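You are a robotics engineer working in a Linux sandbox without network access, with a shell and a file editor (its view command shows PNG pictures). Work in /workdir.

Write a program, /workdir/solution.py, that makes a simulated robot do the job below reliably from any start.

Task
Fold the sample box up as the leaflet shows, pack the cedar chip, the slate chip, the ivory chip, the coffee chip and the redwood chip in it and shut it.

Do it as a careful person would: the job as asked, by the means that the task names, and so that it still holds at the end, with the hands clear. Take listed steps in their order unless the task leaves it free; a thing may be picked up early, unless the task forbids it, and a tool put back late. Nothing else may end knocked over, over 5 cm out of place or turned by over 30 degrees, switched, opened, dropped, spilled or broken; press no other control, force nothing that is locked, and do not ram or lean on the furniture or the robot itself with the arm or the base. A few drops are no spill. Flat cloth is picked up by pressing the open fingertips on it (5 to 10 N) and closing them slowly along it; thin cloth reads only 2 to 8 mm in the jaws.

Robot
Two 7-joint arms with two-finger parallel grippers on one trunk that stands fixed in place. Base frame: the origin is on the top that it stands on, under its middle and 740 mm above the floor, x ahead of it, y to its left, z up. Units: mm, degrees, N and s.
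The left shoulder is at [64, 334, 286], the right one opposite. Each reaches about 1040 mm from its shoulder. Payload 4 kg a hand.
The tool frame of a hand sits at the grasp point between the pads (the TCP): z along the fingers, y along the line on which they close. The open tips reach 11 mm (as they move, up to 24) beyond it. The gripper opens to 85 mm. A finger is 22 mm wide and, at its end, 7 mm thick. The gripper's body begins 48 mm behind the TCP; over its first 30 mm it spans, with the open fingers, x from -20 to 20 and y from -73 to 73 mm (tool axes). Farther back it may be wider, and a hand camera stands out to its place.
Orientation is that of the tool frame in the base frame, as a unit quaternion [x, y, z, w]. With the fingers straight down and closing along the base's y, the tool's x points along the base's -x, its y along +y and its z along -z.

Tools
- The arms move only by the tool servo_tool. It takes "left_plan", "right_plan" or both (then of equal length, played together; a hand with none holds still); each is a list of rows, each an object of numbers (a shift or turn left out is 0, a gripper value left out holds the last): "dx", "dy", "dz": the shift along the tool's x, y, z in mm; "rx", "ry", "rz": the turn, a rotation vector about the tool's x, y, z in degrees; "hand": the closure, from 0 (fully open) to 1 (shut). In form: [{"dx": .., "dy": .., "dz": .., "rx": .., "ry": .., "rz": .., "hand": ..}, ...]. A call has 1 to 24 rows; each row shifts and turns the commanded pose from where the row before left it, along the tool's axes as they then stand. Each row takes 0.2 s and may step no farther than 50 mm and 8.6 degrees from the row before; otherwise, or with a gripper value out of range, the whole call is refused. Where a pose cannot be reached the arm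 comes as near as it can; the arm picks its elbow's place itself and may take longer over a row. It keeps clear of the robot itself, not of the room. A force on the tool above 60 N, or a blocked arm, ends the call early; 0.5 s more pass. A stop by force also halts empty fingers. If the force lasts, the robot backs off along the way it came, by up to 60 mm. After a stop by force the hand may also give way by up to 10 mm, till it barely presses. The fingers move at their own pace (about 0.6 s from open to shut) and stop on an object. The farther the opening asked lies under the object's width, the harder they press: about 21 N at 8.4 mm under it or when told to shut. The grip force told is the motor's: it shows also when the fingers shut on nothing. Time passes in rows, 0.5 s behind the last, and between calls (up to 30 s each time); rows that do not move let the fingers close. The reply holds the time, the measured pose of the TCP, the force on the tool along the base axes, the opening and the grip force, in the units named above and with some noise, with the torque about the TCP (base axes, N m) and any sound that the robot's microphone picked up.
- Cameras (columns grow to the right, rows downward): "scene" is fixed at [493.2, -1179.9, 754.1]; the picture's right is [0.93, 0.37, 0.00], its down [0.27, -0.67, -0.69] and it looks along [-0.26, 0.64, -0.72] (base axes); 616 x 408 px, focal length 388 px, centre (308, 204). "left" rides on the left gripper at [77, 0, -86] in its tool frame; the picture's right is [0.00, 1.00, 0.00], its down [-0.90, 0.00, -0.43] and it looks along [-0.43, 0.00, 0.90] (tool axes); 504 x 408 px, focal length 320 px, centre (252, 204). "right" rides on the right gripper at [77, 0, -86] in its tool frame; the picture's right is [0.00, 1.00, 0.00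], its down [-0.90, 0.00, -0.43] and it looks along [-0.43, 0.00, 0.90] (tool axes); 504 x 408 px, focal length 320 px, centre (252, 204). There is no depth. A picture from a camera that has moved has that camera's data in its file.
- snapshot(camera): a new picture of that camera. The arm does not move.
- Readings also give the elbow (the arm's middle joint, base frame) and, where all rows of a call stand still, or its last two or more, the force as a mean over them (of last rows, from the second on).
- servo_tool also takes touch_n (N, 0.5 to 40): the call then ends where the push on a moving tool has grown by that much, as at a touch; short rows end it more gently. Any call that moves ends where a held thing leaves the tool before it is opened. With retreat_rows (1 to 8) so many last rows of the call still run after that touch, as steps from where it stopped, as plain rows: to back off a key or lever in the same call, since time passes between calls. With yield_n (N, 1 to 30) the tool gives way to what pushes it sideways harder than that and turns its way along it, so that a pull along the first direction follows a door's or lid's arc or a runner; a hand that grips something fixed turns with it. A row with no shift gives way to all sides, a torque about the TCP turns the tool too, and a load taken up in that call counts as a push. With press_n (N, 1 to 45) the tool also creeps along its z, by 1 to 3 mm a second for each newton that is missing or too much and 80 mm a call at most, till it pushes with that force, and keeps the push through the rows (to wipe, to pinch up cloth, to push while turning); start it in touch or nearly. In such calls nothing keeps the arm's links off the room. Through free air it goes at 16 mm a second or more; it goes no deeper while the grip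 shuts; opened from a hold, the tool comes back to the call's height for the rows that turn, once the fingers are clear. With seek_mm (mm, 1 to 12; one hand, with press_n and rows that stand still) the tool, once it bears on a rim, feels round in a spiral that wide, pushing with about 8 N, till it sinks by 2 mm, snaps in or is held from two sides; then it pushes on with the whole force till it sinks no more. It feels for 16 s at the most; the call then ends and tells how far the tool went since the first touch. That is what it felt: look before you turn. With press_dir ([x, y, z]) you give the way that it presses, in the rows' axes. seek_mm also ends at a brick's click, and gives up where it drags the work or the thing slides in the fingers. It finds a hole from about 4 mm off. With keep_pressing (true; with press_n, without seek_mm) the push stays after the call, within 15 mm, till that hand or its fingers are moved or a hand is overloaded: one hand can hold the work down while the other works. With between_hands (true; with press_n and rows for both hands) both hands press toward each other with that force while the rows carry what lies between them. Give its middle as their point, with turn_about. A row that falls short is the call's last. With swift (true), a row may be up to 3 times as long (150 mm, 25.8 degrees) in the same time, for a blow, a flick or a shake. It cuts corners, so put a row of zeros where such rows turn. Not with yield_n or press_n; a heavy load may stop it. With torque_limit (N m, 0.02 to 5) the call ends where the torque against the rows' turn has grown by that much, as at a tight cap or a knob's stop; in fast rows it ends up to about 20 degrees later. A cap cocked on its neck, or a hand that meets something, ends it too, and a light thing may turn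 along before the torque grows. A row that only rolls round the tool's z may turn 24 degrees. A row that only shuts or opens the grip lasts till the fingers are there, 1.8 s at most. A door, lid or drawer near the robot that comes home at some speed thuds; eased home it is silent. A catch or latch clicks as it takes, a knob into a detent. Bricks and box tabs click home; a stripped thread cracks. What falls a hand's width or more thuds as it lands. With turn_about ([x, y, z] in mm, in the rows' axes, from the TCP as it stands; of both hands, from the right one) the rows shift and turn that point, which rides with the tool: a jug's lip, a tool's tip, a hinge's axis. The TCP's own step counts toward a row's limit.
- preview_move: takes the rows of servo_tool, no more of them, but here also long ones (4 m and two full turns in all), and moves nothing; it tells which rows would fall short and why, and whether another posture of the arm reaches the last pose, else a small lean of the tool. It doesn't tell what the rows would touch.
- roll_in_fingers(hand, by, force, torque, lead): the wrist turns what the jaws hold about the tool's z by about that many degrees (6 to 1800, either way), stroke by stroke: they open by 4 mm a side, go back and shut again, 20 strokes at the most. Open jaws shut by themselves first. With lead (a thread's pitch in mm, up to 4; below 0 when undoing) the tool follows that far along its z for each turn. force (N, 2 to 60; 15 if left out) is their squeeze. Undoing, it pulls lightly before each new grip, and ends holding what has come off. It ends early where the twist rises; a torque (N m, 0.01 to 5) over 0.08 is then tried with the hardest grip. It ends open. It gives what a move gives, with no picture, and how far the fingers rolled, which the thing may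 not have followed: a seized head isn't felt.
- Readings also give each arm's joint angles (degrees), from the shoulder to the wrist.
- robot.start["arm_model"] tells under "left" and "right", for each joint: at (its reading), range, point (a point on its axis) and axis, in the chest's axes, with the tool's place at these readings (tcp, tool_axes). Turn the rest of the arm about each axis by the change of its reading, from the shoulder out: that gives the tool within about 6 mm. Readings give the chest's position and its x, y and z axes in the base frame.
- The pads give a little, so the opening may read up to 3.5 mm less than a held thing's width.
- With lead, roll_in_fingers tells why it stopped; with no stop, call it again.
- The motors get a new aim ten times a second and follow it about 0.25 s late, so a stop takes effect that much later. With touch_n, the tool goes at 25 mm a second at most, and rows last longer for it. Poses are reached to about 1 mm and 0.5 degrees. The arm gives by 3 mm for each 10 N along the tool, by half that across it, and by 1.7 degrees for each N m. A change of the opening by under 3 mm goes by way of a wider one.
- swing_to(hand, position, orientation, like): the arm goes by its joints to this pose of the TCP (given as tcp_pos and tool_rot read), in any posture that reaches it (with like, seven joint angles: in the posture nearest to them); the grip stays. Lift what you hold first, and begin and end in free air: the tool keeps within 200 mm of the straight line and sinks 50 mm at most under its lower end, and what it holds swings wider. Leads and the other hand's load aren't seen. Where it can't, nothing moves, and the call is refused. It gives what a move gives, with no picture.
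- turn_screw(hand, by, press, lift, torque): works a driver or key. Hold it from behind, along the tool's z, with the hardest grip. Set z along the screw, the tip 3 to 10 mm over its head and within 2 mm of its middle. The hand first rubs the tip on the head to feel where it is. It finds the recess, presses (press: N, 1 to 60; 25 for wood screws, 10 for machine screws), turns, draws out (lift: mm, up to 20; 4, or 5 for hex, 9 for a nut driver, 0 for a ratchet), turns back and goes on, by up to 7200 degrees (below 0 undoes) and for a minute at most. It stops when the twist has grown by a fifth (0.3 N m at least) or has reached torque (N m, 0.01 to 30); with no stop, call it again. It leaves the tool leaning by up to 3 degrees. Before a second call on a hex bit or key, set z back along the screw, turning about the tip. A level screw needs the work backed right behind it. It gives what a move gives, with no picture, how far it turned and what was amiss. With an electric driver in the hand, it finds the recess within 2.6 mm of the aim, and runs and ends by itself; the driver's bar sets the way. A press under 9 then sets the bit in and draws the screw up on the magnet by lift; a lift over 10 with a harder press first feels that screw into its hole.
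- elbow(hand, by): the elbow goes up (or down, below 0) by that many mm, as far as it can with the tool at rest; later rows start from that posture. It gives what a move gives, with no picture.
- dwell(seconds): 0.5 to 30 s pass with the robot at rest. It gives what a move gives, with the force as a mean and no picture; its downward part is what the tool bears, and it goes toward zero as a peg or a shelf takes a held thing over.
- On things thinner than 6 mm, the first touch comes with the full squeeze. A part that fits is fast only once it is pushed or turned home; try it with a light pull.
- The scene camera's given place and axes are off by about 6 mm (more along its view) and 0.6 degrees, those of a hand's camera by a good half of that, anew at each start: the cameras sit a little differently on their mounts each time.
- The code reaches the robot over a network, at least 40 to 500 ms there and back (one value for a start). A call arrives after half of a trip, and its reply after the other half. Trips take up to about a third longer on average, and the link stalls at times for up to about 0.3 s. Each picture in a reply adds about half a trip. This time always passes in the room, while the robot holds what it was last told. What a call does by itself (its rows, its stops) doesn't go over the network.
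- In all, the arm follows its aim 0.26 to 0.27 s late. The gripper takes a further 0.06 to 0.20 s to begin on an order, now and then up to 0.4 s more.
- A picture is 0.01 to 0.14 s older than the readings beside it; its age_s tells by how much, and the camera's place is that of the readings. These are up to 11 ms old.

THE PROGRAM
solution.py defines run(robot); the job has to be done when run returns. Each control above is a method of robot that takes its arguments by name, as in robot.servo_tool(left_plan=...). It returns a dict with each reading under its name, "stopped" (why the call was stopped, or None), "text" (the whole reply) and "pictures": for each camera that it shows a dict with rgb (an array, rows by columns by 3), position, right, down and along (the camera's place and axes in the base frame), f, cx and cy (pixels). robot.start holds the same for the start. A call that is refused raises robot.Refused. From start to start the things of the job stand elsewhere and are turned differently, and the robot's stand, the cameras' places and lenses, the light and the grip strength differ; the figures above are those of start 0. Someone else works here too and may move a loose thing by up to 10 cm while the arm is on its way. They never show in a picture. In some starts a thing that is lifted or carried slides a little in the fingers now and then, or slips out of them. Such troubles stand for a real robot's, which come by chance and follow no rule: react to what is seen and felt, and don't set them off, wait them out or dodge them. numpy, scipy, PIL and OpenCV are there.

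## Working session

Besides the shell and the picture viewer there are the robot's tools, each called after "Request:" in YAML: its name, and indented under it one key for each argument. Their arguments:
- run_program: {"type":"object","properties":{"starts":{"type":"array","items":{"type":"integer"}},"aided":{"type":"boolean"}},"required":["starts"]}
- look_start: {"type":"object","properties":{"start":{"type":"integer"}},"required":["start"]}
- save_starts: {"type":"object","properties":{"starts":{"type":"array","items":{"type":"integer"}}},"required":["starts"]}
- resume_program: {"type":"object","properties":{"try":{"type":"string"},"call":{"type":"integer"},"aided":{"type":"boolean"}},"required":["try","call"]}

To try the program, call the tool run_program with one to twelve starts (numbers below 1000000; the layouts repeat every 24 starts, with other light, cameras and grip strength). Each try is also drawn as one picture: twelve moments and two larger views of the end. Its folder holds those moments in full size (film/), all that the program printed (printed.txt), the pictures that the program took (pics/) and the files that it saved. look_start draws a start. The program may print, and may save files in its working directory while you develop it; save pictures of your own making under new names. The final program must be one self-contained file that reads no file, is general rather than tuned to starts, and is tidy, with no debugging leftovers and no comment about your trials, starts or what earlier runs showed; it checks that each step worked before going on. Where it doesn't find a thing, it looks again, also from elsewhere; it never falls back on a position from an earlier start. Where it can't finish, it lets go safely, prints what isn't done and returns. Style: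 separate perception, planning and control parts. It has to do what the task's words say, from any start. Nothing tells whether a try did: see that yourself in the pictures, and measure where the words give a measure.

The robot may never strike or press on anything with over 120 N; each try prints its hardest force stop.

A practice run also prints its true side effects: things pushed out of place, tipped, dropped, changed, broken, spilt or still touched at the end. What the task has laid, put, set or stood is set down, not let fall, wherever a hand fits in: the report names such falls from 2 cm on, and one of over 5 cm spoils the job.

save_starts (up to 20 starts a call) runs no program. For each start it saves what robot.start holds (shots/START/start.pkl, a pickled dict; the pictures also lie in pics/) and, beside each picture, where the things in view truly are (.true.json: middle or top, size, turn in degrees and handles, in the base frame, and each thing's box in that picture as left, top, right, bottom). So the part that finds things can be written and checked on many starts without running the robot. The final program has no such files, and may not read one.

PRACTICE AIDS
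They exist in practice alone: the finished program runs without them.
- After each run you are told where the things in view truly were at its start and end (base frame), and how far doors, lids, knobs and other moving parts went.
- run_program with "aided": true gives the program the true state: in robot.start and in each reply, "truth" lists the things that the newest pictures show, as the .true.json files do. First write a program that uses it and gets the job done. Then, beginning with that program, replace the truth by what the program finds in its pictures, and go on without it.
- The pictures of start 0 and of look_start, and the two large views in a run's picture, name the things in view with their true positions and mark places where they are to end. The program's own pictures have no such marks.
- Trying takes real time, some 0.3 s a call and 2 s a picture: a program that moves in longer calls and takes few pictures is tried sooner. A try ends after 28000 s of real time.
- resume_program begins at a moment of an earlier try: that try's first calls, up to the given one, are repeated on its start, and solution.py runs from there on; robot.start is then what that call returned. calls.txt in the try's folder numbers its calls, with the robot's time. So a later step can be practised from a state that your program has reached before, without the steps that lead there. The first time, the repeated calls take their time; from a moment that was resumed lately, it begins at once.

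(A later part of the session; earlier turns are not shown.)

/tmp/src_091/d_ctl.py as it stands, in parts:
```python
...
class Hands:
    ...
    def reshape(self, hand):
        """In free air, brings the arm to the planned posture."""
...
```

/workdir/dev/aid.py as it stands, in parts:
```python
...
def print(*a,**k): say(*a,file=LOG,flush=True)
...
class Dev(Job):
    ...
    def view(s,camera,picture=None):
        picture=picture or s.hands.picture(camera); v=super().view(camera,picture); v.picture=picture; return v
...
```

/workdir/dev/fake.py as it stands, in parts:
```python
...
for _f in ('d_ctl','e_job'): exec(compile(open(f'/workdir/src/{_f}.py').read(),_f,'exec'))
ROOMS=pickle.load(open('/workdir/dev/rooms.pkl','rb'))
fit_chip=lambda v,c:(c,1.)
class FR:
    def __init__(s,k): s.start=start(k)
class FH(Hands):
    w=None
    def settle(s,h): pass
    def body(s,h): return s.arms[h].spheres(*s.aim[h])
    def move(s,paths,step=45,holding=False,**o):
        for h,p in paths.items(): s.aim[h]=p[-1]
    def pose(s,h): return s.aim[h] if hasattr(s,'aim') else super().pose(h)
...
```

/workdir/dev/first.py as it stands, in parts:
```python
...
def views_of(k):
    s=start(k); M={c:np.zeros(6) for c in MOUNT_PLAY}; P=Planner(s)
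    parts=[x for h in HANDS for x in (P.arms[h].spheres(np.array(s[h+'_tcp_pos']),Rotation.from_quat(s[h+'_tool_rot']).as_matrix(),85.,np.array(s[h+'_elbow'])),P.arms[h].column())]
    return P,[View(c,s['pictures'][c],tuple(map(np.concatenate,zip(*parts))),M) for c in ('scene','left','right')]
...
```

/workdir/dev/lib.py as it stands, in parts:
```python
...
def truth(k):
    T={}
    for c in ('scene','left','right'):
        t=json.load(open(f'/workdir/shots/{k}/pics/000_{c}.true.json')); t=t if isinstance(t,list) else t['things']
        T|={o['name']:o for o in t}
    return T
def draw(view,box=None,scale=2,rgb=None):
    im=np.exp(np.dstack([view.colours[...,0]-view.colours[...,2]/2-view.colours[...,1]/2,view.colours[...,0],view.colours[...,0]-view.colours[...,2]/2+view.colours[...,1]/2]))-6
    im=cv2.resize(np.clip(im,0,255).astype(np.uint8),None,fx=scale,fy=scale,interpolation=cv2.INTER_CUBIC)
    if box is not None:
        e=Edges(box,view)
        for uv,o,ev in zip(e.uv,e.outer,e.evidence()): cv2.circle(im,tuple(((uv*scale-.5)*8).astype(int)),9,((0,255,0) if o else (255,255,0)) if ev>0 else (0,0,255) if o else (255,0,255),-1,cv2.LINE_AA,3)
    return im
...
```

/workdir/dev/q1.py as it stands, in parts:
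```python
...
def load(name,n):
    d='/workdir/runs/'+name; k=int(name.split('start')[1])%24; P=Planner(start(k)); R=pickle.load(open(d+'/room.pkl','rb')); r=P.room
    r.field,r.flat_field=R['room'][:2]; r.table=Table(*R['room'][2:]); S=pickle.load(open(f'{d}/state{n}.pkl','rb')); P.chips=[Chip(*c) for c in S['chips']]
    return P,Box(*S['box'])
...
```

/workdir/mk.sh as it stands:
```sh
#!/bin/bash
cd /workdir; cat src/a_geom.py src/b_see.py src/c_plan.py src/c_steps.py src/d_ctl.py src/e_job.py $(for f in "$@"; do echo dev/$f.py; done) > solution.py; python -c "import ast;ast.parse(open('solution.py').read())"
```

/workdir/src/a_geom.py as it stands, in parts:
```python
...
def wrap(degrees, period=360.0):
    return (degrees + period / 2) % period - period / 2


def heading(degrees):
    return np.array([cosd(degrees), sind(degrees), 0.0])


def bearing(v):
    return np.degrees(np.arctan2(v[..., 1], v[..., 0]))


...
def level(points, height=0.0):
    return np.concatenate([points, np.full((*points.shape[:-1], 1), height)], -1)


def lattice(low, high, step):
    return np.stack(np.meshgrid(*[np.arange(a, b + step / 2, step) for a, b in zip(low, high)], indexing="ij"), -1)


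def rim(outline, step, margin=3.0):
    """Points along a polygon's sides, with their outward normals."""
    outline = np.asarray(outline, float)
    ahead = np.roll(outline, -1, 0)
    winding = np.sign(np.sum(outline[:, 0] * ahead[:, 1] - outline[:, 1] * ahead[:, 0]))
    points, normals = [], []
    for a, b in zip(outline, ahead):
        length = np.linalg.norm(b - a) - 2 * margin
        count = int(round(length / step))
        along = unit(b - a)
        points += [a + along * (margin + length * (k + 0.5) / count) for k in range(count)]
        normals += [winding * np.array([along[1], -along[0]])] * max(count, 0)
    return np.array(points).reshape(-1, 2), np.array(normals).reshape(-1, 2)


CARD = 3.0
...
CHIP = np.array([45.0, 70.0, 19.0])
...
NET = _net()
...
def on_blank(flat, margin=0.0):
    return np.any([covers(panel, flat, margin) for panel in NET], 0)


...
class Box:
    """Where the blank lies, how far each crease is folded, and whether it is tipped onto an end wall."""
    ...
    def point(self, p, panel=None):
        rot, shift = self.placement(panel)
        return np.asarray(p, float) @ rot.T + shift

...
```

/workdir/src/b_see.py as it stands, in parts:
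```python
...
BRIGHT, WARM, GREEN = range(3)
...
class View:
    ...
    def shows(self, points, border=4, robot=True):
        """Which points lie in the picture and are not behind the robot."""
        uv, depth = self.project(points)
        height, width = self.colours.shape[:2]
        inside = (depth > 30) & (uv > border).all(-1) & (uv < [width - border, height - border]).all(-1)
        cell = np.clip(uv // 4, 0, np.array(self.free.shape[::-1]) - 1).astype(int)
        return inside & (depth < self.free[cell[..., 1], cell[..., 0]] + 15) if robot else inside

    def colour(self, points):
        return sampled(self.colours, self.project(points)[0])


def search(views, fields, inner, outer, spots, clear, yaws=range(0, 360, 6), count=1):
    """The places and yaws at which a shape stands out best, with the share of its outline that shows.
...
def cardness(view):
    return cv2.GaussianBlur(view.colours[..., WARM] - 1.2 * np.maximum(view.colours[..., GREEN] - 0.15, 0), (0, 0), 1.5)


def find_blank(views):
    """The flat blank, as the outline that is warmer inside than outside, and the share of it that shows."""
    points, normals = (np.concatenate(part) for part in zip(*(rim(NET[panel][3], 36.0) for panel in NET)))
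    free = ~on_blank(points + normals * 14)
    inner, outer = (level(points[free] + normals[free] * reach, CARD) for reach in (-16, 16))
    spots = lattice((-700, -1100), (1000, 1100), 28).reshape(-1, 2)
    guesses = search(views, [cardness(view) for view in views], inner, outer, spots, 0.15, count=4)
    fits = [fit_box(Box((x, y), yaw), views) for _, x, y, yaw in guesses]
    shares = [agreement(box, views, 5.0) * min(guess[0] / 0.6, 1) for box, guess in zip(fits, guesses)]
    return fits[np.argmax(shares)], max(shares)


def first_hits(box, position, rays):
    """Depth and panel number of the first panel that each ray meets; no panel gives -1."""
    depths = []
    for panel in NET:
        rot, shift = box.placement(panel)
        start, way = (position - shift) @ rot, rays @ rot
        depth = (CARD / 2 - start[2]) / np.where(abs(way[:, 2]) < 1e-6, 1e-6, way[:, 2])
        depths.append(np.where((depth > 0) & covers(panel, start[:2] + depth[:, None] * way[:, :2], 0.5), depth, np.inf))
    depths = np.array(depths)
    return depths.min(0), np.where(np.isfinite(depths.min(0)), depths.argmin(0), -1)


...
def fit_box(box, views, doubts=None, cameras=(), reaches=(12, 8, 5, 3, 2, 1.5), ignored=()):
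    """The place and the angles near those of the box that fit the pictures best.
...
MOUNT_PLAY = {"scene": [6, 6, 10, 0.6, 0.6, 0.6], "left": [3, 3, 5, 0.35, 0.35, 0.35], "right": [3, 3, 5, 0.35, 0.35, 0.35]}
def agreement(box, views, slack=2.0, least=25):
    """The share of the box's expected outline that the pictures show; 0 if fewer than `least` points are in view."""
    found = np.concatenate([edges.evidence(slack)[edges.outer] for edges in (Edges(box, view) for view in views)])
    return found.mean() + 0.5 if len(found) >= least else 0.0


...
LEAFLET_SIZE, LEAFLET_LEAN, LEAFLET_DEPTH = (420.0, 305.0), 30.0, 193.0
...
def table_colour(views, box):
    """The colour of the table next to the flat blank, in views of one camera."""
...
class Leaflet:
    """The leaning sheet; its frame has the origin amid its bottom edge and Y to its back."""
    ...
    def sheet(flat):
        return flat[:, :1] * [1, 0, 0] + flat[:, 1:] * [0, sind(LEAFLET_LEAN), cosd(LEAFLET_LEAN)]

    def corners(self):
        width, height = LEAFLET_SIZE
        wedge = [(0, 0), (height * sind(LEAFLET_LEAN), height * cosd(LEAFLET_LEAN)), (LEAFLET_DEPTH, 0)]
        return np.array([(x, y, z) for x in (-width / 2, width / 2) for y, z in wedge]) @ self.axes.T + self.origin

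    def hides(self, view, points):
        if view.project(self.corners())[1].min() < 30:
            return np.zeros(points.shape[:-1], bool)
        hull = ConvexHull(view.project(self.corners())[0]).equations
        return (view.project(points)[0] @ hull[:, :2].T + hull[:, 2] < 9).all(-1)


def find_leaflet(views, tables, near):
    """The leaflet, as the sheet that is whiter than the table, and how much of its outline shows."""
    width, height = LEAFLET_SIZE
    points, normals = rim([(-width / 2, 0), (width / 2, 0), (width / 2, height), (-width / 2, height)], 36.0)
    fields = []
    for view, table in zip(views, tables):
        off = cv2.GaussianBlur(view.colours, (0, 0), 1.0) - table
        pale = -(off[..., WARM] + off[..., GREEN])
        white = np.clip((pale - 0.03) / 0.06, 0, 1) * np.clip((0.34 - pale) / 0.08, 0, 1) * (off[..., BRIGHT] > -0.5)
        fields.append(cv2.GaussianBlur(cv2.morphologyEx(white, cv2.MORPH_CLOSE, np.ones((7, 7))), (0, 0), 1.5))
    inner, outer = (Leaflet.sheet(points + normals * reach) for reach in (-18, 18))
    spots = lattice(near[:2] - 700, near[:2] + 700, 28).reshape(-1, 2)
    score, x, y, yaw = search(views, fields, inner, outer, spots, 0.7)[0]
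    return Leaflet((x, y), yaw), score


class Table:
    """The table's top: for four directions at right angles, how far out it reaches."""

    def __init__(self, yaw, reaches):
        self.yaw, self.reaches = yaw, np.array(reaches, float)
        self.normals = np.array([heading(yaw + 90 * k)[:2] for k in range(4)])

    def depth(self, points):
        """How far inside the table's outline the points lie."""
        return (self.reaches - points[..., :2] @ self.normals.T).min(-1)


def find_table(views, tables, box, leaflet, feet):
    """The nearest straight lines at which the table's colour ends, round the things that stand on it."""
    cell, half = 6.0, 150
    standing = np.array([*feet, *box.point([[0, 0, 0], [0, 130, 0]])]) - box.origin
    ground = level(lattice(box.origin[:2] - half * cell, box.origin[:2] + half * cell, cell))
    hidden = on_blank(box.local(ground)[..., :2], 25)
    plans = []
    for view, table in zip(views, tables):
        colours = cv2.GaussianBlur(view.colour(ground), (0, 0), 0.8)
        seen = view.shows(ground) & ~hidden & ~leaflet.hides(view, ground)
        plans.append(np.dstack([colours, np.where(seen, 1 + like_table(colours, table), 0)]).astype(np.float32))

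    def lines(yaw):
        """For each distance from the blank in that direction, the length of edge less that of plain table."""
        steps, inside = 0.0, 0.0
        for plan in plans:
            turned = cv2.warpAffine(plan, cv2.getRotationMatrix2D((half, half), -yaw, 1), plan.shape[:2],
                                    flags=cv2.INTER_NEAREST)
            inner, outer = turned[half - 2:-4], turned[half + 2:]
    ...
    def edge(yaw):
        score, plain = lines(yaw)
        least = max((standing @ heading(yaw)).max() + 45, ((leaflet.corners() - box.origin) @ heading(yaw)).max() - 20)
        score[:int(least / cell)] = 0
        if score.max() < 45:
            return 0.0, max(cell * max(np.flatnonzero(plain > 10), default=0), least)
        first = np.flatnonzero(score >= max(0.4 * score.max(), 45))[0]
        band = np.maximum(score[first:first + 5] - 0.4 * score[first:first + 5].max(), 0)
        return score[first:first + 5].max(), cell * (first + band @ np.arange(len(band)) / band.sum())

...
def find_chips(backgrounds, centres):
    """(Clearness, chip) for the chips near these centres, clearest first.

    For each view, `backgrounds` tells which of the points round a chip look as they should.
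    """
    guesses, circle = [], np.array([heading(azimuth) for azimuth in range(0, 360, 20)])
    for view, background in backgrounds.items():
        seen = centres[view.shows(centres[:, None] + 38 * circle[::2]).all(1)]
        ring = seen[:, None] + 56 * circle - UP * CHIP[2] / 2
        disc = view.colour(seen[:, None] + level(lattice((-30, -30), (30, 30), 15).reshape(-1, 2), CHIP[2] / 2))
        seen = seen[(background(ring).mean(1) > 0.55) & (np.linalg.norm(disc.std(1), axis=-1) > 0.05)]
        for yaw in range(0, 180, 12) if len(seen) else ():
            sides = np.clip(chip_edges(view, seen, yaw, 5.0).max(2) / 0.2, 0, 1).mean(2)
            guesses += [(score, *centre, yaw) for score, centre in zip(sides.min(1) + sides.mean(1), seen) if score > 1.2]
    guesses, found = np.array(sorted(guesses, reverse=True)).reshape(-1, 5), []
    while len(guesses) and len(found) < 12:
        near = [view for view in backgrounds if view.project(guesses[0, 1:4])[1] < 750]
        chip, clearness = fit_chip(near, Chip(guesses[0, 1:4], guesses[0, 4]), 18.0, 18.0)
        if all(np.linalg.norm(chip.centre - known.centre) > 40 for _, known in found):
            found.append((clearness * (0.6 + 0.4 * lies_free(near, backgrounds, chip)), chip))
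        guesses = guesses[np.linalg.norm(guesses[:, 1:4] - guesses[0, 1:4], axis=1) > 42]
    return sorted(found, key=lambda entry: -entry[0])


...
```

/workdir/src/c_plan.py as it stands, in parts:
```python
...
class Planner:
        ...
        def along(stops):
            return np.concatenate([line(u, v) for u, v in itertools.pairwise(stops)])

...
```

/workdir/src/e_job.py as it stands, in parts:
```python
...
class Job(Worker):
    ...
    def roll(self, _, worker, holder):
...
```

View /workdir/pics/a.png

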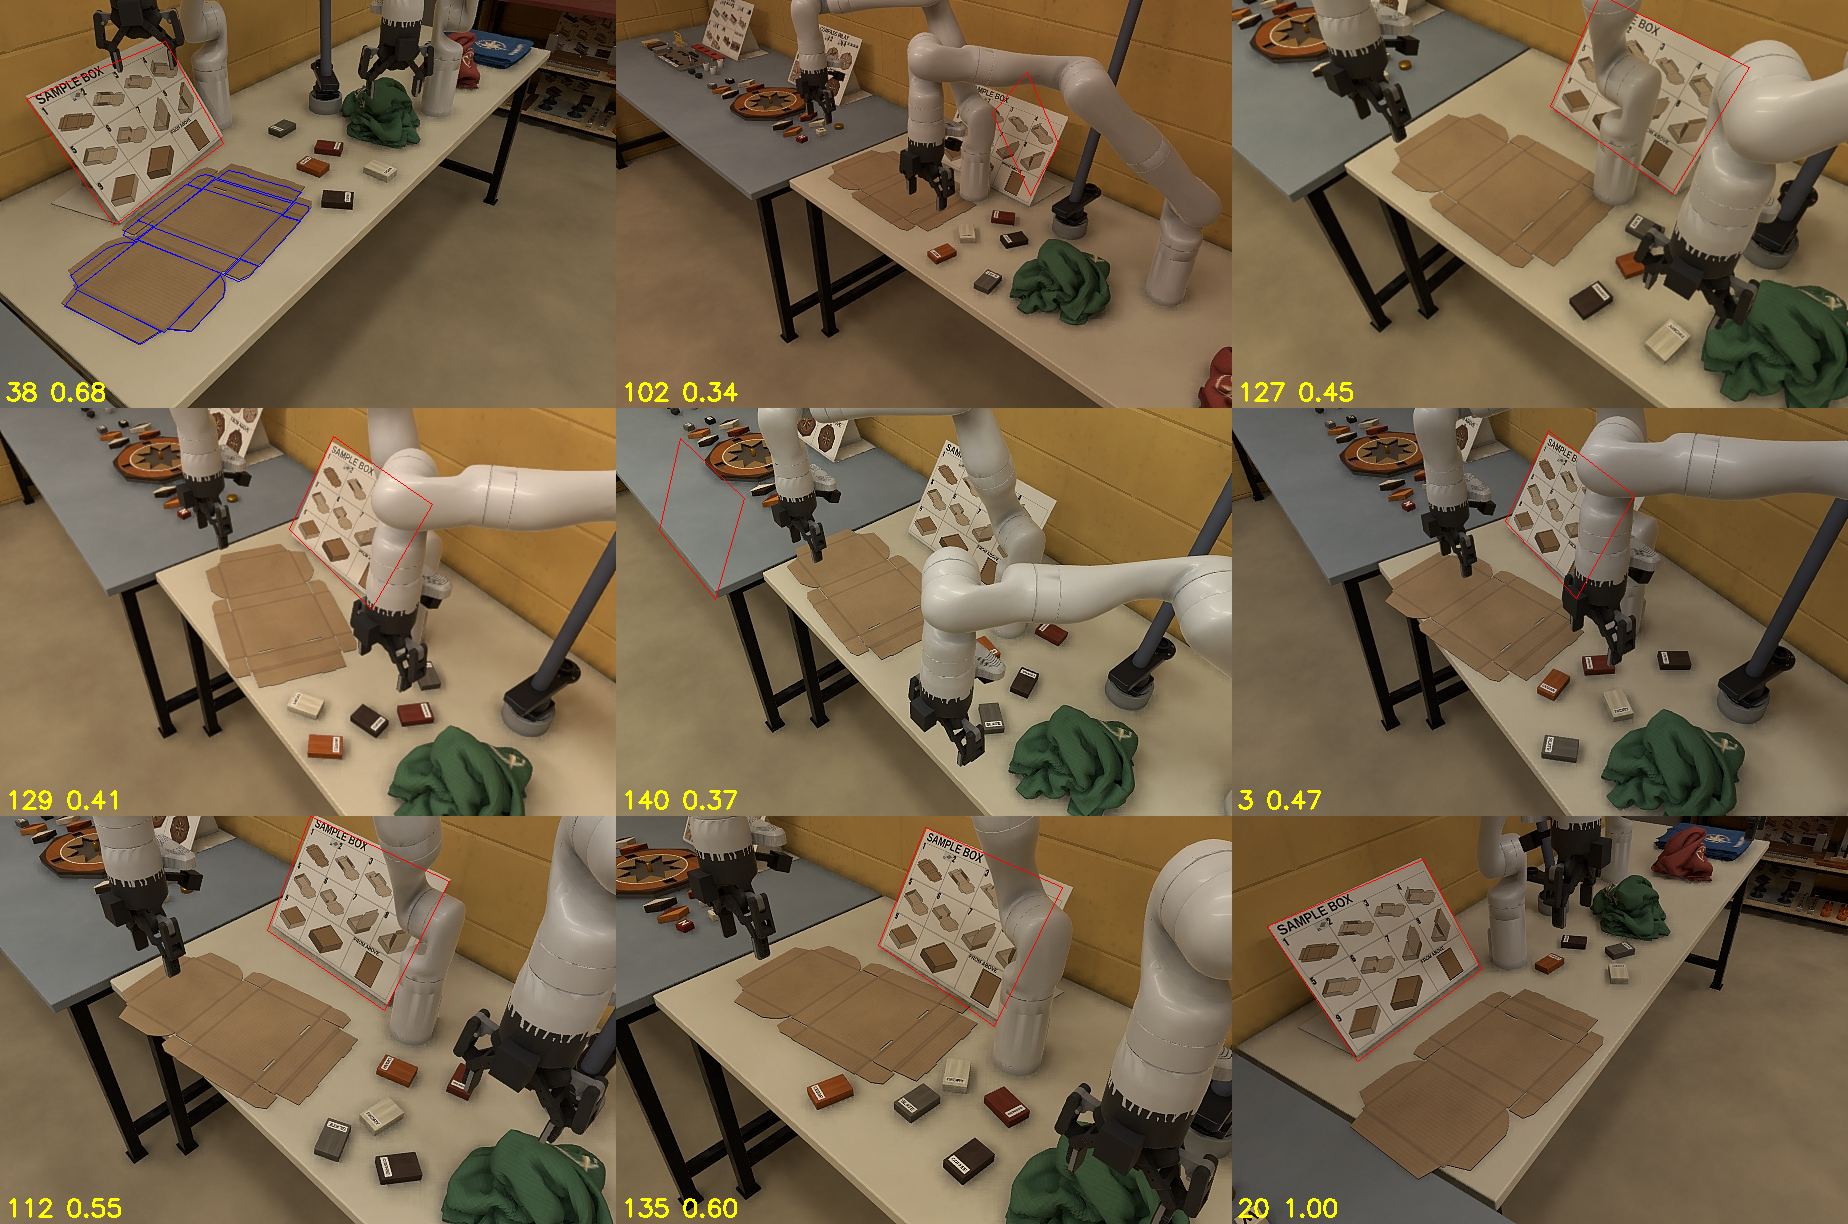

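```bash
cd /workdir && cat > dev/q3.py <<'E'
exec(open('/workdir/dev/first.py').read().split("if __name__")[0])
ims=[]
for k in map(int,sys.argv[1:]):
    P,V=views_of(k); T=truth(k)['sample box']; b=Box(T['centre'],T['yaw']); v=V[0]
    c=table_colour(V[:1],b)
    off = cv2.GaussianBlur(v.colours, (0, 0), 1.0) - c
    pale = -(off[..., WARM] + off[..., GREEN])
    white = np.clip((pale - 0.03) / 0.06, 0, 1) * np.clip((0.34 - pale) / 0.08, 0, 1) * (off[..., BRIGHT] > -0.5)
    W=cv2.morphologyEx(white, cv2.MORPH_CLOSE, np.ones((7, 7)))
    br=np.ascontiguousarray(v.colours[...,BRIGHT]); bh=cv2.morphologyEx(br,cv2.MORPH_BLACKHAT,np.ones((9,9)))
    closed=cv2.morphologyEx(br,cv2.MORPH_CLOSE,np.ones((9,9)))
    marks=np.clip(bh/0.25,0,1)*(closed-c[BRIGHT]>-0.4)
    pr=np.clip(cv2.GaussianBlur(marks,(0,0),7)/0.2,0,1)
    hid=cv2.resize((v.free<5000).astype(np.float32),W.shape[::-1])
    ims.append((np.dstack([hid*.5,W,pr])*255).astype(np.uint8))
sheet(ims,3)
E
python dev/q3.py 38 102 127 129 140 3 112 135 20
```

```text
(no output)
```

View /workdir/pics/a.png

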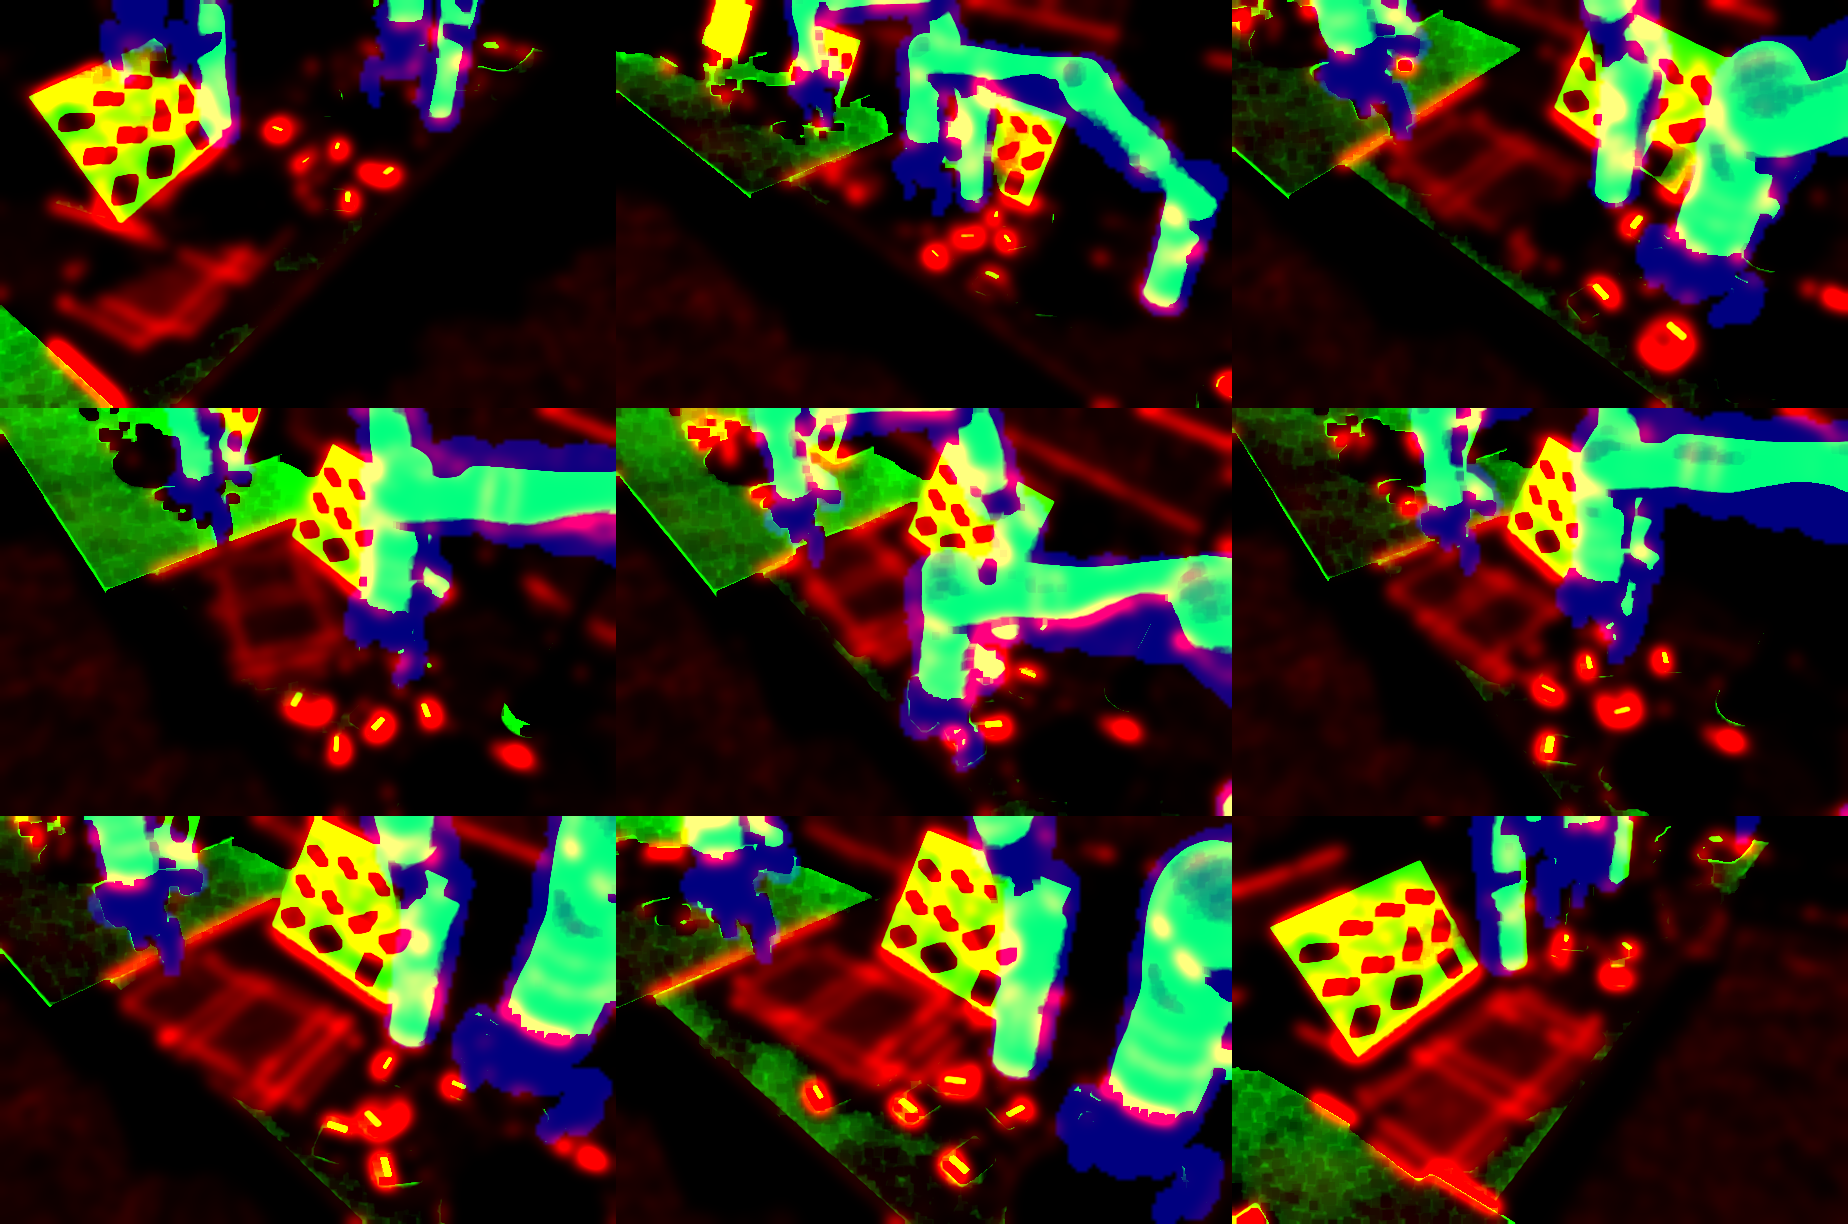

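```bash
cd /workdir && cat > dev/q4.py <<'E'
exec(open('/workdir/dev/first.py').read().split("if __name__")[0])
k=38; P,V=views_of(k); T=truth(k)['sample box']; b=Box(T['centre'],T['yaw']); views=V[:1]
points, normals = (np.concatenate(part) for part in zip(*(rim(NET[panel][3], 36.0) for panel in NET)))
free = ~on_blank(points + normals * 14)
inner, outer = (level(points[free] + normals[free] * reach, CARD) for reach in (-16, 16))
spots = lattice((-700, -1100), (1000, 1100), 28).reshape(-1, 2)
g = search(views, [cardness(view) for view in views], inner, outer, spots, 0.15, count=4); print(np.array(g),T['centre'],T['yaw'])
f=fit_box(Box(g[0][1:3],g[0][3]),views); f2=fit_box(b,views); f3=fit_box(f,views,reaches=(30,20,12,8,5,3,2,1.5))
for x in (f,f2,f3): print(x.origin,x.yaw,agreement(x,views,5.))
sheet([draw(V[0],x,2)[300:720,80:680] for x in (Box(g[0][1:3],g[0][3]),f,b,f2)],2)
E
python dev/q4.py
```

```text
[[   1.   472.  -328.   233. ]
 [   0.9  588.  -420.    53. ]
 [   0.6  428.  -320.   132. ]
 [   0.6 -296.   960.   261. ]] [506.0, -317.0, 2.0] -127.0
[ 485.1 -333.5    0. ] 234.14716934380047 0.7769818559614687
[ 486.3 -332.     0. ] -126.35550462615583 0.7098907491222757
[ 485.2 -333.5    0. ] 234.10009865419005 0.7753362650754022
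```

View /workdir/pics/a.png

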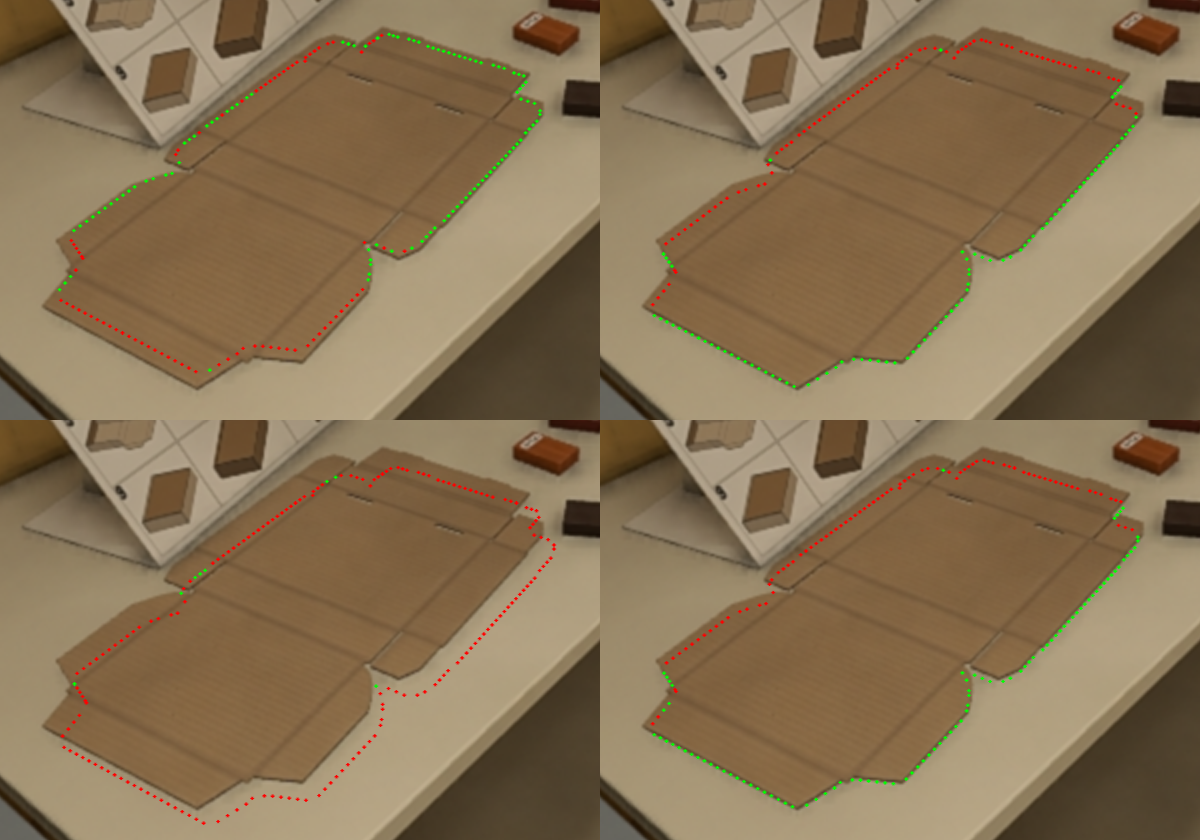

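```bash
cd /workdir && cp -r src /tmp/src_095 && python - <<'E'
def sub(f,a,b):
    t=open(f).read(); assert t.count(a)==1,(f,a,t.count(a)); open(f,'w').write(t.replace(a,b))
B='src/b_see.py'
t=open(B).read(); a=t.index('def find_blank(views):'); b=t.index('def first_hits')
t=t[:a]+'''def fit_blank(box, views):
    """The flat blank near a guess, and the share of its outline that shows; the cameras' mounts are fitted along."""
    views[0].mounts.update(dict.fromkeys(MOUNT_PLAY, np.zeros(6)))
    box = fit_box(box, views, cameras=tuple(MOUNT_PLAY), reaches=(30, 20, 12, 8, 5, 3, 2, 1.5))
    return box, agreement(box, views, 3.0)


def find_blank(views, near=(0, 0), reach=950.0):
    """The flat blank, as the outline that is warmer inside than outside, and the share of it that shows."""
    points, normals = (np.concatenate(part) for part in zip(*(rim(NET[panel][3], 36.0) for panel in NET)))
    free = ~on_blank(points + normals * 14)
    inner, outer = (level(points[free] + normals[free] * offset, CARD) for offset in (-16, 16))
    guesses = search(views, [cardness(view) for view in views], inner, outer, disc(near, reach, 28), 0.15, count=4)
    _, *place, yaw = max(guesses, key=lambda guess: fit_blank(Box(guess[1:3], guess[3]), views)[1] * min(guess[0], 0.6))
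    return fit_blank(Box(place, yaw), views)


'''+t[b:]
a=t.index('def find_leaflet('); b=t.index('class Table:')
t=t[:a]+'''def printed_paper(view, table):
    """For each pixel, from 0 to 1, how much it looks like paper that is whiter than the table and has print on it."""
    off = cv2.GaussianBlur(view.colours, (0, 0), 1.0) - table
    pale = -(off[..., WARM] + off[..., GREEN])
    white = np.clip((pale - 0.03) / 0.06, 0, 1) * np.clip((0.34 - pale) / 0.08, 0, 1) * (off[..., BRIGHT] > -0.5)
    bright = view.colours[..., BRIGHT] - table[BRIGHT]
    unmarked = cv2.morphologyEx(bright, cv2.MORPH_CLOSE, np.ones((9, 9)))
    marks = cv2.GaussianBlur(np.clip((unmarked - bright) / 0.25, 0, 1) * (unmarked > -0.4), (0, 0), 8)
    return cv2.GaussianBlur(cv2.morphologyEx(white, cv2.MORPH_CLOSE, np.ones((7, 7))) * np.clip(marks / 0.14, 0, 1), (0, 0), 1.5)


def find_leaflet(views, colour, table, near):
    """The leaflet, standing about square on the table, and the share of its outline that shows."""
    width, height = LEAFLET_SIZE
    points, normals = rim([(-width / 2, 0), (width / 2, 0), (width / 2, height), (-width / 2, height)], 36.0)
    inner, outer = (Leaflet.sheet(points + normals * offset) for offset in (-18, 18))
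    spots, yaws = disc(near, 750, 28), table.yaw + np.add.outer(range(0, 360, 90), range(-18, 19, 6)).ravel()
    fields = [printed_paper(view, colour) for view in views]
    score, x, y, yaw = search(views, fields, inner, outer, spots[table.depth(spots) > -100], 0.7, yaws)[0]
    return Leaflet((x, y), yaw), score


'''+t[b:]
open(B,'w').write(t)
sub(B,'''def find_table(views, tables, box, leaflet, feet):''','''def find_table(views, tables, box, feet, leaflet=None):''')
sub(B,'''        seen = view.shows(ground) & ~hidden & ~leaflet.hides(view, ground)
''','''        seen = view.shows(ground) & ~hidden & ~(leaflet.hides(view, ground) if leaflet else hidden)
''')
sub(B,'''    standing = np.array([*feet, *box.point([[0, 0, 0], [0, 130, 0]])]) - box.origin
''','''    standing = np.array([*feet, *box.point([[0, 0, 0], [0, 130, 0]]), *(leaflet.corners() if leaflet else ())]) - box.origin
    insets = np.where(np.arange(len(standing)) < 4, 45, -20)
''')
sub(B,'''        least = max((standing @ heading(yaw)).max() + 45, ((leaflet.corners() - box.origin) @ heading(yaw)).max() - 20)
''','''        least = (standing @ heading(yaw) + insets).max()
''')
sub(B,'''        disc = view.colour(seen[:, None] + level(lattice((-30, -30), (30, 30), 15).reshape(-1, 2), CHIP[2] / 2))
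        seen = seen[(background(ring).mean(1) > 0.55) & (np.linalg.norm(disc.std(1), axis=-1) > 0.05)]''','''        patch = view.colour(seen[:, None] + level(lattice((-30, -30), (30, 30), 15).reshape(-1, 2), CHIP[2] / 2))
        seen = seen[(background(ring).mean(1) > 0.55) & (np.linalg.norm(patch.std(1), axis=-1) > 0.05)]''')
sub('src/a_geom.py','''def rim(outline''','''def disc(middle, radius, step):
    """The points (x, y) of a lattice that lie within a circle."""
    points = lattice((-radius, -radius), (radius, radius), step).reshape(-1, 2)
    return points[np.linalg.norm(points, axis=1) <= radius] + np.asarray(middle)[:2]


def rim(outline''')
t=open('dev/first.py').read(); a=t.index('LT={}'); b=t.index("if __name__")
t=t[:a]+'''ROOMS=pickle.load(open('/workdir/dev/rooms.pkl','rb'))
def one(k):
    P,V=views_of(k); TT=truth(k); T=TT['sample box']; t=time.time()
    b,sh=find_blank(V[:1])
    e=np.linalg.norm(b.origin[:2]-T['centre'][:2]); y=wrap(b.yaw-T['yaw'])
    c=table_colour(V[:1],b); t0=find_table(V[:1],[c],b,P.feet); L,sc=find_leaflet(V[:1],c,t0,b.origin); tb=find_table(V[:1],[c],b,P.feet,L); l=ROOMS[k%24]['leaf']; R=Table(*ROOMS[k%24]['table'])
    le=(np.linalg.norm(L.origin[:2]-l[0]),wrap(bearing(L.axes[:,0])-l[1]))
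    d=lambda t:(np.array([t.reaches[np.argmax(t.normals@n)] for n in R.normals])-R.reaches).round().astype(int)[np.roll(range(4),-np.argmax(R.normals@L.axes[:2,1]))]
    return f"{k} ({k%24}) {'BAD' if e>40 or abs(y)>5 else ''} e{e:.0f} sh{sh:.2f} leaf {'BAD' if le[0]>50 or abs(le[1])>8 else ''} {le[0]:.0f} {le[1]:.0f} s{sc:.2f} t0 {wrap(t0.yaw-R.yaw,90):.0f} {d(t0)} t {wrap(tb.yaw-R.yaw,90):.0f} {d(tb)}".replace('  ',' ').replace('  ',' ')
'''+t[b:]
open('dev/first.py','w').write(t)
E
time python dev/first.py > /tmp/first.txt; cat /tmp/first.txt
```

```text
0 (0) e13 sh0.90 leaf 6 1 s0.91 t0 -1 [-13 -2 9 7] t -1 [-4 -2 9 7]
120 (0) e9 sh0.89 leaf 5 2 s0.93 t0 1 [-107 5 -21 5] t 1 [ 7 5 -21 5]
1 (1) e12 sh0.98 leaf 8 0 s0.60 t0 0 [-193 3 -10 0] t 0 [ 9 3 -10 0]
121 (1) e4 sh0.97 leaf 8 1 s0.94 t0 0 [11 -3 0 0] t 0 [10 -3 0 0]
2 (2) e3 sh1.00 leaf 0 0 s0.97 t0 -2 [-226 -5 21 2] t 0 [ 4 2 -4 0]
122 (2) e9 sh0.99 leaf 14 2 s0.67 t0 -2 [-11 0 31 2] t -1 [ 1 4 19 1]
3 (3) e6 sh0.90 leaf 3 1 s0.51 t0 0 [ 5 -6 -6 0] t 0 [ 5 431 -6 0]
123 (3) e10 sh0.95 leaf 29 4 s0.79 t0 0 [-132 -12 -2 0] t 0 [ 1 -12 -2 0]
4 (4) e11 sh0.92 leaf 5 0 s0.84 t0 0 [-2 7 -3 0] t 0 [-2 7 -3 0]
28 (4) e8 sh0.91 leaf 2 -1 s0.75 t0 0 [-21 14 8 0] t 0 [-20 14 8 0]
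52 (4) e1 sh0.91 leaf 6 -2 s0.78 t0 -1 [-23 16 15 -1] t 0 [-21 8 11 0]
76 (4) e2 sh0.94 leaf 22 1 s0.73 t0 0 [-12 -21 13 0] t 0 [-13 -21 13 0]
100 (4) e13 sh0.90 leaf 22 -2 s0.88 t0 0 [-9 22 0 0] t 0 [-9 22 0 0]
124 (4) e6 sh0.94 leaf 8 0 s0.80 t0 1 [-7 4 -2 1] t 1 [-2 4 -2 1]
5 (5) e8 sh0.96 leaf 28 0 s0.88 t0 0 [-238 17 -5 -2] t 0 [-3 17 -5 -2]
101 (5) e14 sh0.96 leaf 35 1 s0.89 t0 1 [ 20 22 -31 -11] t 1 [ 21 22 -31 -11]
125 (5) e14 sh0.97 leaf 36 0 s0.88 t0 0 [ 25 13 -21 3] t -1 [ 26 10 -14 7]
6 (6) e11 sh1.00 leaf 11 -1 s0.78 t0 0 [-173 -22 -6 9] t 0 [ -3 -22 -6 9]
102 (6) e7 sh0.99 leaf 6 -2 s0.28 t0 1 [ 7 -20 -16 -3] t 1 [ 16 -20 -16 -3]
126 (6) e11 sh1.00 leaf 17 -3 s0.73 t0 1 [ 7 -9 -24 -48] t 1 [ 6 -9 -24 -48]
7 (7) e6 sh0.98 leaf 21 1 s0.85 t0 0 [-5 9 -4 -6] t 0 [-2 9 -4 -6]
103 (7) e7 sh0.96 leaf 20 0 s0.82 t0 -1 [-11 5 3 -2] t -1 [-11 5 3 -2]
127 (7) e2 sh0.99 leaf 13 0 s0.39 t0 -1 [ -8 0 12 -19] t -2 [-15 -1 22 -18]
8 (8) e12 sh0.97 leaf 4 -1 s0.88 t0 -3 [-272 1 30 -7] t -1 [ 0 1 11 -8]
104 (8) e9 sh0.99 leaf 14 1 s0.95 t0 -1 [-231 -10 -1 -4] t -1 [ 11 -10 -1 -4]
128 (8) e14 sh0.98 leaf 17 1 s0.92 t0 -1 [-232 -8 -8 2] t 0 [ 27 -6 -12 -1]
9 (9) e7 sh0.99 leaf 10 0 s0.59 t0 2 [-265 5 -13 -2] t 0 [-18 -7 6 0]
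105 (9) e8 sh1.00 leaf 19 1 s0.90 t0 0 [-55 -10 7 0] t 0 [-40 -10 7 0]
129 (9) e7 sh1.00 leaf 17 -3 s0.51 t0 -1 [-34 -15 7 1] t 0 [-27 -11 -2 0]
10 (10) e6 sh0.98 leaf 19 1 s0.93 t0 0 [-216 8 1 -6] t 0 [-13 8 1 -6]
106 (10) e5 sh0.97 leaf 23 0 s0.96 t0 0 [-238 3 12 -3] t 0 [-9 3 12 -3]
130 (10) e11 sh0.99 leaf 18 -1 s0.95 t0 0 [-244 8 -3 -14] t 0 [ -6 8 -3 -14]
11 (11) e6 sh0.98 leaf 4 -2 s0.74 t0 0 [16 -5 -4 0] t 0 [14 -5 -4 0]
107 (11) e9 sh0.98 leaf 9 -3 s0.72 t0 -1 [-17 1 16 1] t -1 [-14 1 16 1]
131 (11) e10 sh0.98 leaf 16 -2 s0.76 t0 -1 [-234 -6 21 1] t -1 [-17 -6 21 1]
12 (12) e6 sh0.98 leaf 5 -2 s0.86 t0 1 [ 8 -3 -11 -1] t 0 [-2 -5 2 0]
108 (12) e11 sh0.97 leaf 7 2 s0.82 t0 -1 [-238 0 1 1] t 0 [13 -1 -4 0]
132 (12) e3 sh0.98 leaf 9 -1 s0.90 t0 0 [ 9 6 -4 0] t 1 [13 6 -8 -1]
13 (13) e17 sh0.95 leaf 6 0 s0.89 t0 1 [ -4 4 -5 -18] t 0 [ 3 0 -1 -13]
109 (13) e9 sh0.94 leaf 10 -1 s0.81 t0 -1 [-212 -8 -2 -5] t -1 [-5 -8 -2 -5]
133 (13) e16 sh0.97 leaf 5 1 s0.78 t0 0 [ 4 9 0 -15] t -1 [ 13 9 2 -10]
14 (14) e12 sh1.00 leaf 16 4 s0.63 t0 -1 [-4 -6 9 4] t 0 [ 4 -5 1 1]
38 (14) e9 sh1.00 leaf 13 3 s0.69 t0 0 [ 4 3 6 -7] t 0 [ 2 3 6 -7]
62 (14) e5 sh1.00 leaf 25 2 s0.70 t0 -1 [-6 -8 26 -1] t 0 [-9 -4 17 -3]
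86 (14) e3 sh1.00 leaf 28 4 s0.79 t0 -1 [-20 -7 21 6] t -1 [-15 -7 21 6]
110 (14) e3 sh1.00 leaf 24 2 s0.69 t0 0 [-15 -6 12 2] t -1 [-10 -6 19 5]
134 (14) e4 sh1.00 leaf 21 4 s0.74 t0 1 [-4 -4 5 0] t 1 [ 1 -4 5 0]
158 (14) e2 sh1.00 leaf 21 3 s0.68 t0 0 [-14 -2 15 0] t -1 [-11 -2 20 2]
182 (14) e7 sh1.00 leaf 17 4 s0.73 t0 0 [-11 6 12 -7] t 0 [-7 6 12 -7]
15 (15) e5 sh0.99 leaf 18 -1 s0.65 t0 -1 [-10 5 7 1] t 0 [11 6 -5 0]
111 (15) e9 sh1.00 leaf 16 2 s0.92 t0 0 [-4 15 -9 0] t 0 [-6 15 -9 0]
135 (15) e5 sh1.00 leaf 16 -1 s0.60 t0 -2 [-18 -3 18 2] t -1 [ 0 -1 5 1]
16 (16) e10 sh0.84 leaf 11 -1 s0.95 t0 0 [-229 8 -4 0] t 0 [ 5 8 -4 0]
112 (16) e5 sh0.93 leaf 15 -2 s0.57 t0 -1 [ 2 -12 -4 1] t 0 [ 19 -10 -9 0]
136 (16) e9 sh0.86 leaf 19 -2 s0.97 t0 0 [-230 5 -11 0] t 0 [ 15 5 -11 0]
17 (17) e16 sh0.93 leaf 28 1 s0.79 t0 0 [-26 10 3 0] t 0 [-25 10 3 0]
41 (17) e17 sh0.91 leaf 35 2 s0.85 t0 0 [-20 19 -4 0] t 0 [-15 19 -4 0]
65 (17) e14 sh0.93 leaf 35 4 s0.75 t0 2 [ 9 13 -30 2] t 1 [ 12 16 -28 1]
89 (17) e6 sh0.94 leaf 20 2 s0.85 t0 1 [ -8 10 -17 1] t 0 [ -6 12 -15 0]
113 (17) e10 sh0.92 leaf 27 2 s0.87 t0 1 [-15 10 -6 1] t 0 [-7 11 -4 0]
137 (17) e15 sh0.91 leaf 25 2 s0.81 t0 1 [-18 14 -2 1] t 1 [-13 14 -2 1]
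18 (18) e3 sh0.89 leaf 9 0 s0.93 t0 0 [-202 2 1 0] t 0 [0 2 1 0]
114 (18) e13 sh0.86 leaf 20 1 s0.96 t0 0 [-16 -5 20 0] t 0 [-15 -5 20 0]
138 (18) e23 sh0.91 leaf BAD 209 4 s0.49 t0 -6 [-54 -17 58 4] t -1 [-37 -4 26 1]
19 (19) e7 sh1.00 leaf 23 -1 s0.73 t0 -2 [-294 -28 19 2] t 1 [-16 -13 -4 -1]
115 (19) e14 sh1.00 leaf 20 -2 s0.90 t0 -2 [-61 -6 23 2] t -1 [-59 -6 13 1]
139 (19) e2 sh1.00 leaf 16 -3 s0.94 t0 -1 [-299 -20 16 1] t -1 [-63 -20 16 1]
20 (20) e9 sh1.00 leaf 9 -1 s0.95 t0 -1 [-227 -1 1 1] t -1 [-1 -1 1 1]
116 (20) e4 sh1.00 leaf 24 -1 s0.97 t0 -1 [-224 5 -13 1] t -1 [ 9 5 -13 1]
140 (20) e7 sh0.99 leaf BAD 272 -107 s0.30 t0 0 [ 0 -51 2 -20] t -1 [ 1 150 1 -15]
21 (21) e19 sh0.97 leaf 28 -1 s0.89 t0 1 [ 29 -13 -18 -8] t 0 [ 25 -11 -14 -4]
117 (21) e4 sh0.99 leaf 30 -2 s0.80 t0 1 [-270 -22 7 -1] t 1 [ 19 -22 7 -1]
141 (21) e8 sh0.98 leaf 16 -2 s0.85 t0 -1 [-253 -10 -5 -56] t 1 [ 24 -12 -5 -11]
22 (22) e13 sh0.97 leaf 10 1 s0.70 t0 0 [13 1 -5 5] t -1 [ 4 2 -2 8]
46 (22) e2 sh0.95 leaf 20 1 s0.71 t0 -2 [-15 4 15 -50] t -2 [-14 4 15 -50]
70 (22) e9 sh0.96 leaf 18 0 s0.82 t0 -1 [-29 5 20 2] t -1 [-20 5 20 2]
94 (22) e4 sh0.95 leaf 8 -1 s0.75 t0 -1 [-10 4 6 5] t -1 [-6 4 6 5]
118 (22) e6 sh0.96 leaf 19 0 s0.82 t0 -1 [-18 7 17 -59] t -1 [-21 7 17 -59]
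142 (22) e7 sh0.95 leaf 9 -1 s0.76 t0 0 [ 2 0 -2 4] t 0 [10 0 -2 4]
166 (22) e6 sh0.95 leaf 12 1 s0.73 t0 -1 [-16 -1 16 -53] t -1 [-13 -1 16 -53]
190 (22) e6 sh0.96 leaf 12 1 s0.75 t0 0 [ 1 3 -2 3] t 0 [ 4 3 -2 3]
23 (23) e12 sh0.93 leaf 2 -1 s0.92 t0 0 [ 6 -5 4 0] t 0 [ 5 -5 4 0]
119 (23) e12 sh0.95 leaf 13 0 s0.94 t0 0 [8 6 0 0] t 0 [13 6 0 0]
143 (23) e4 sh0.96 leaf 8 0 s0.96 t0 0 [11 3 0 0] t 0 [18 3 0 0]
real	2m33.880s
user	5m1.374s
sys	0m0.955s
```

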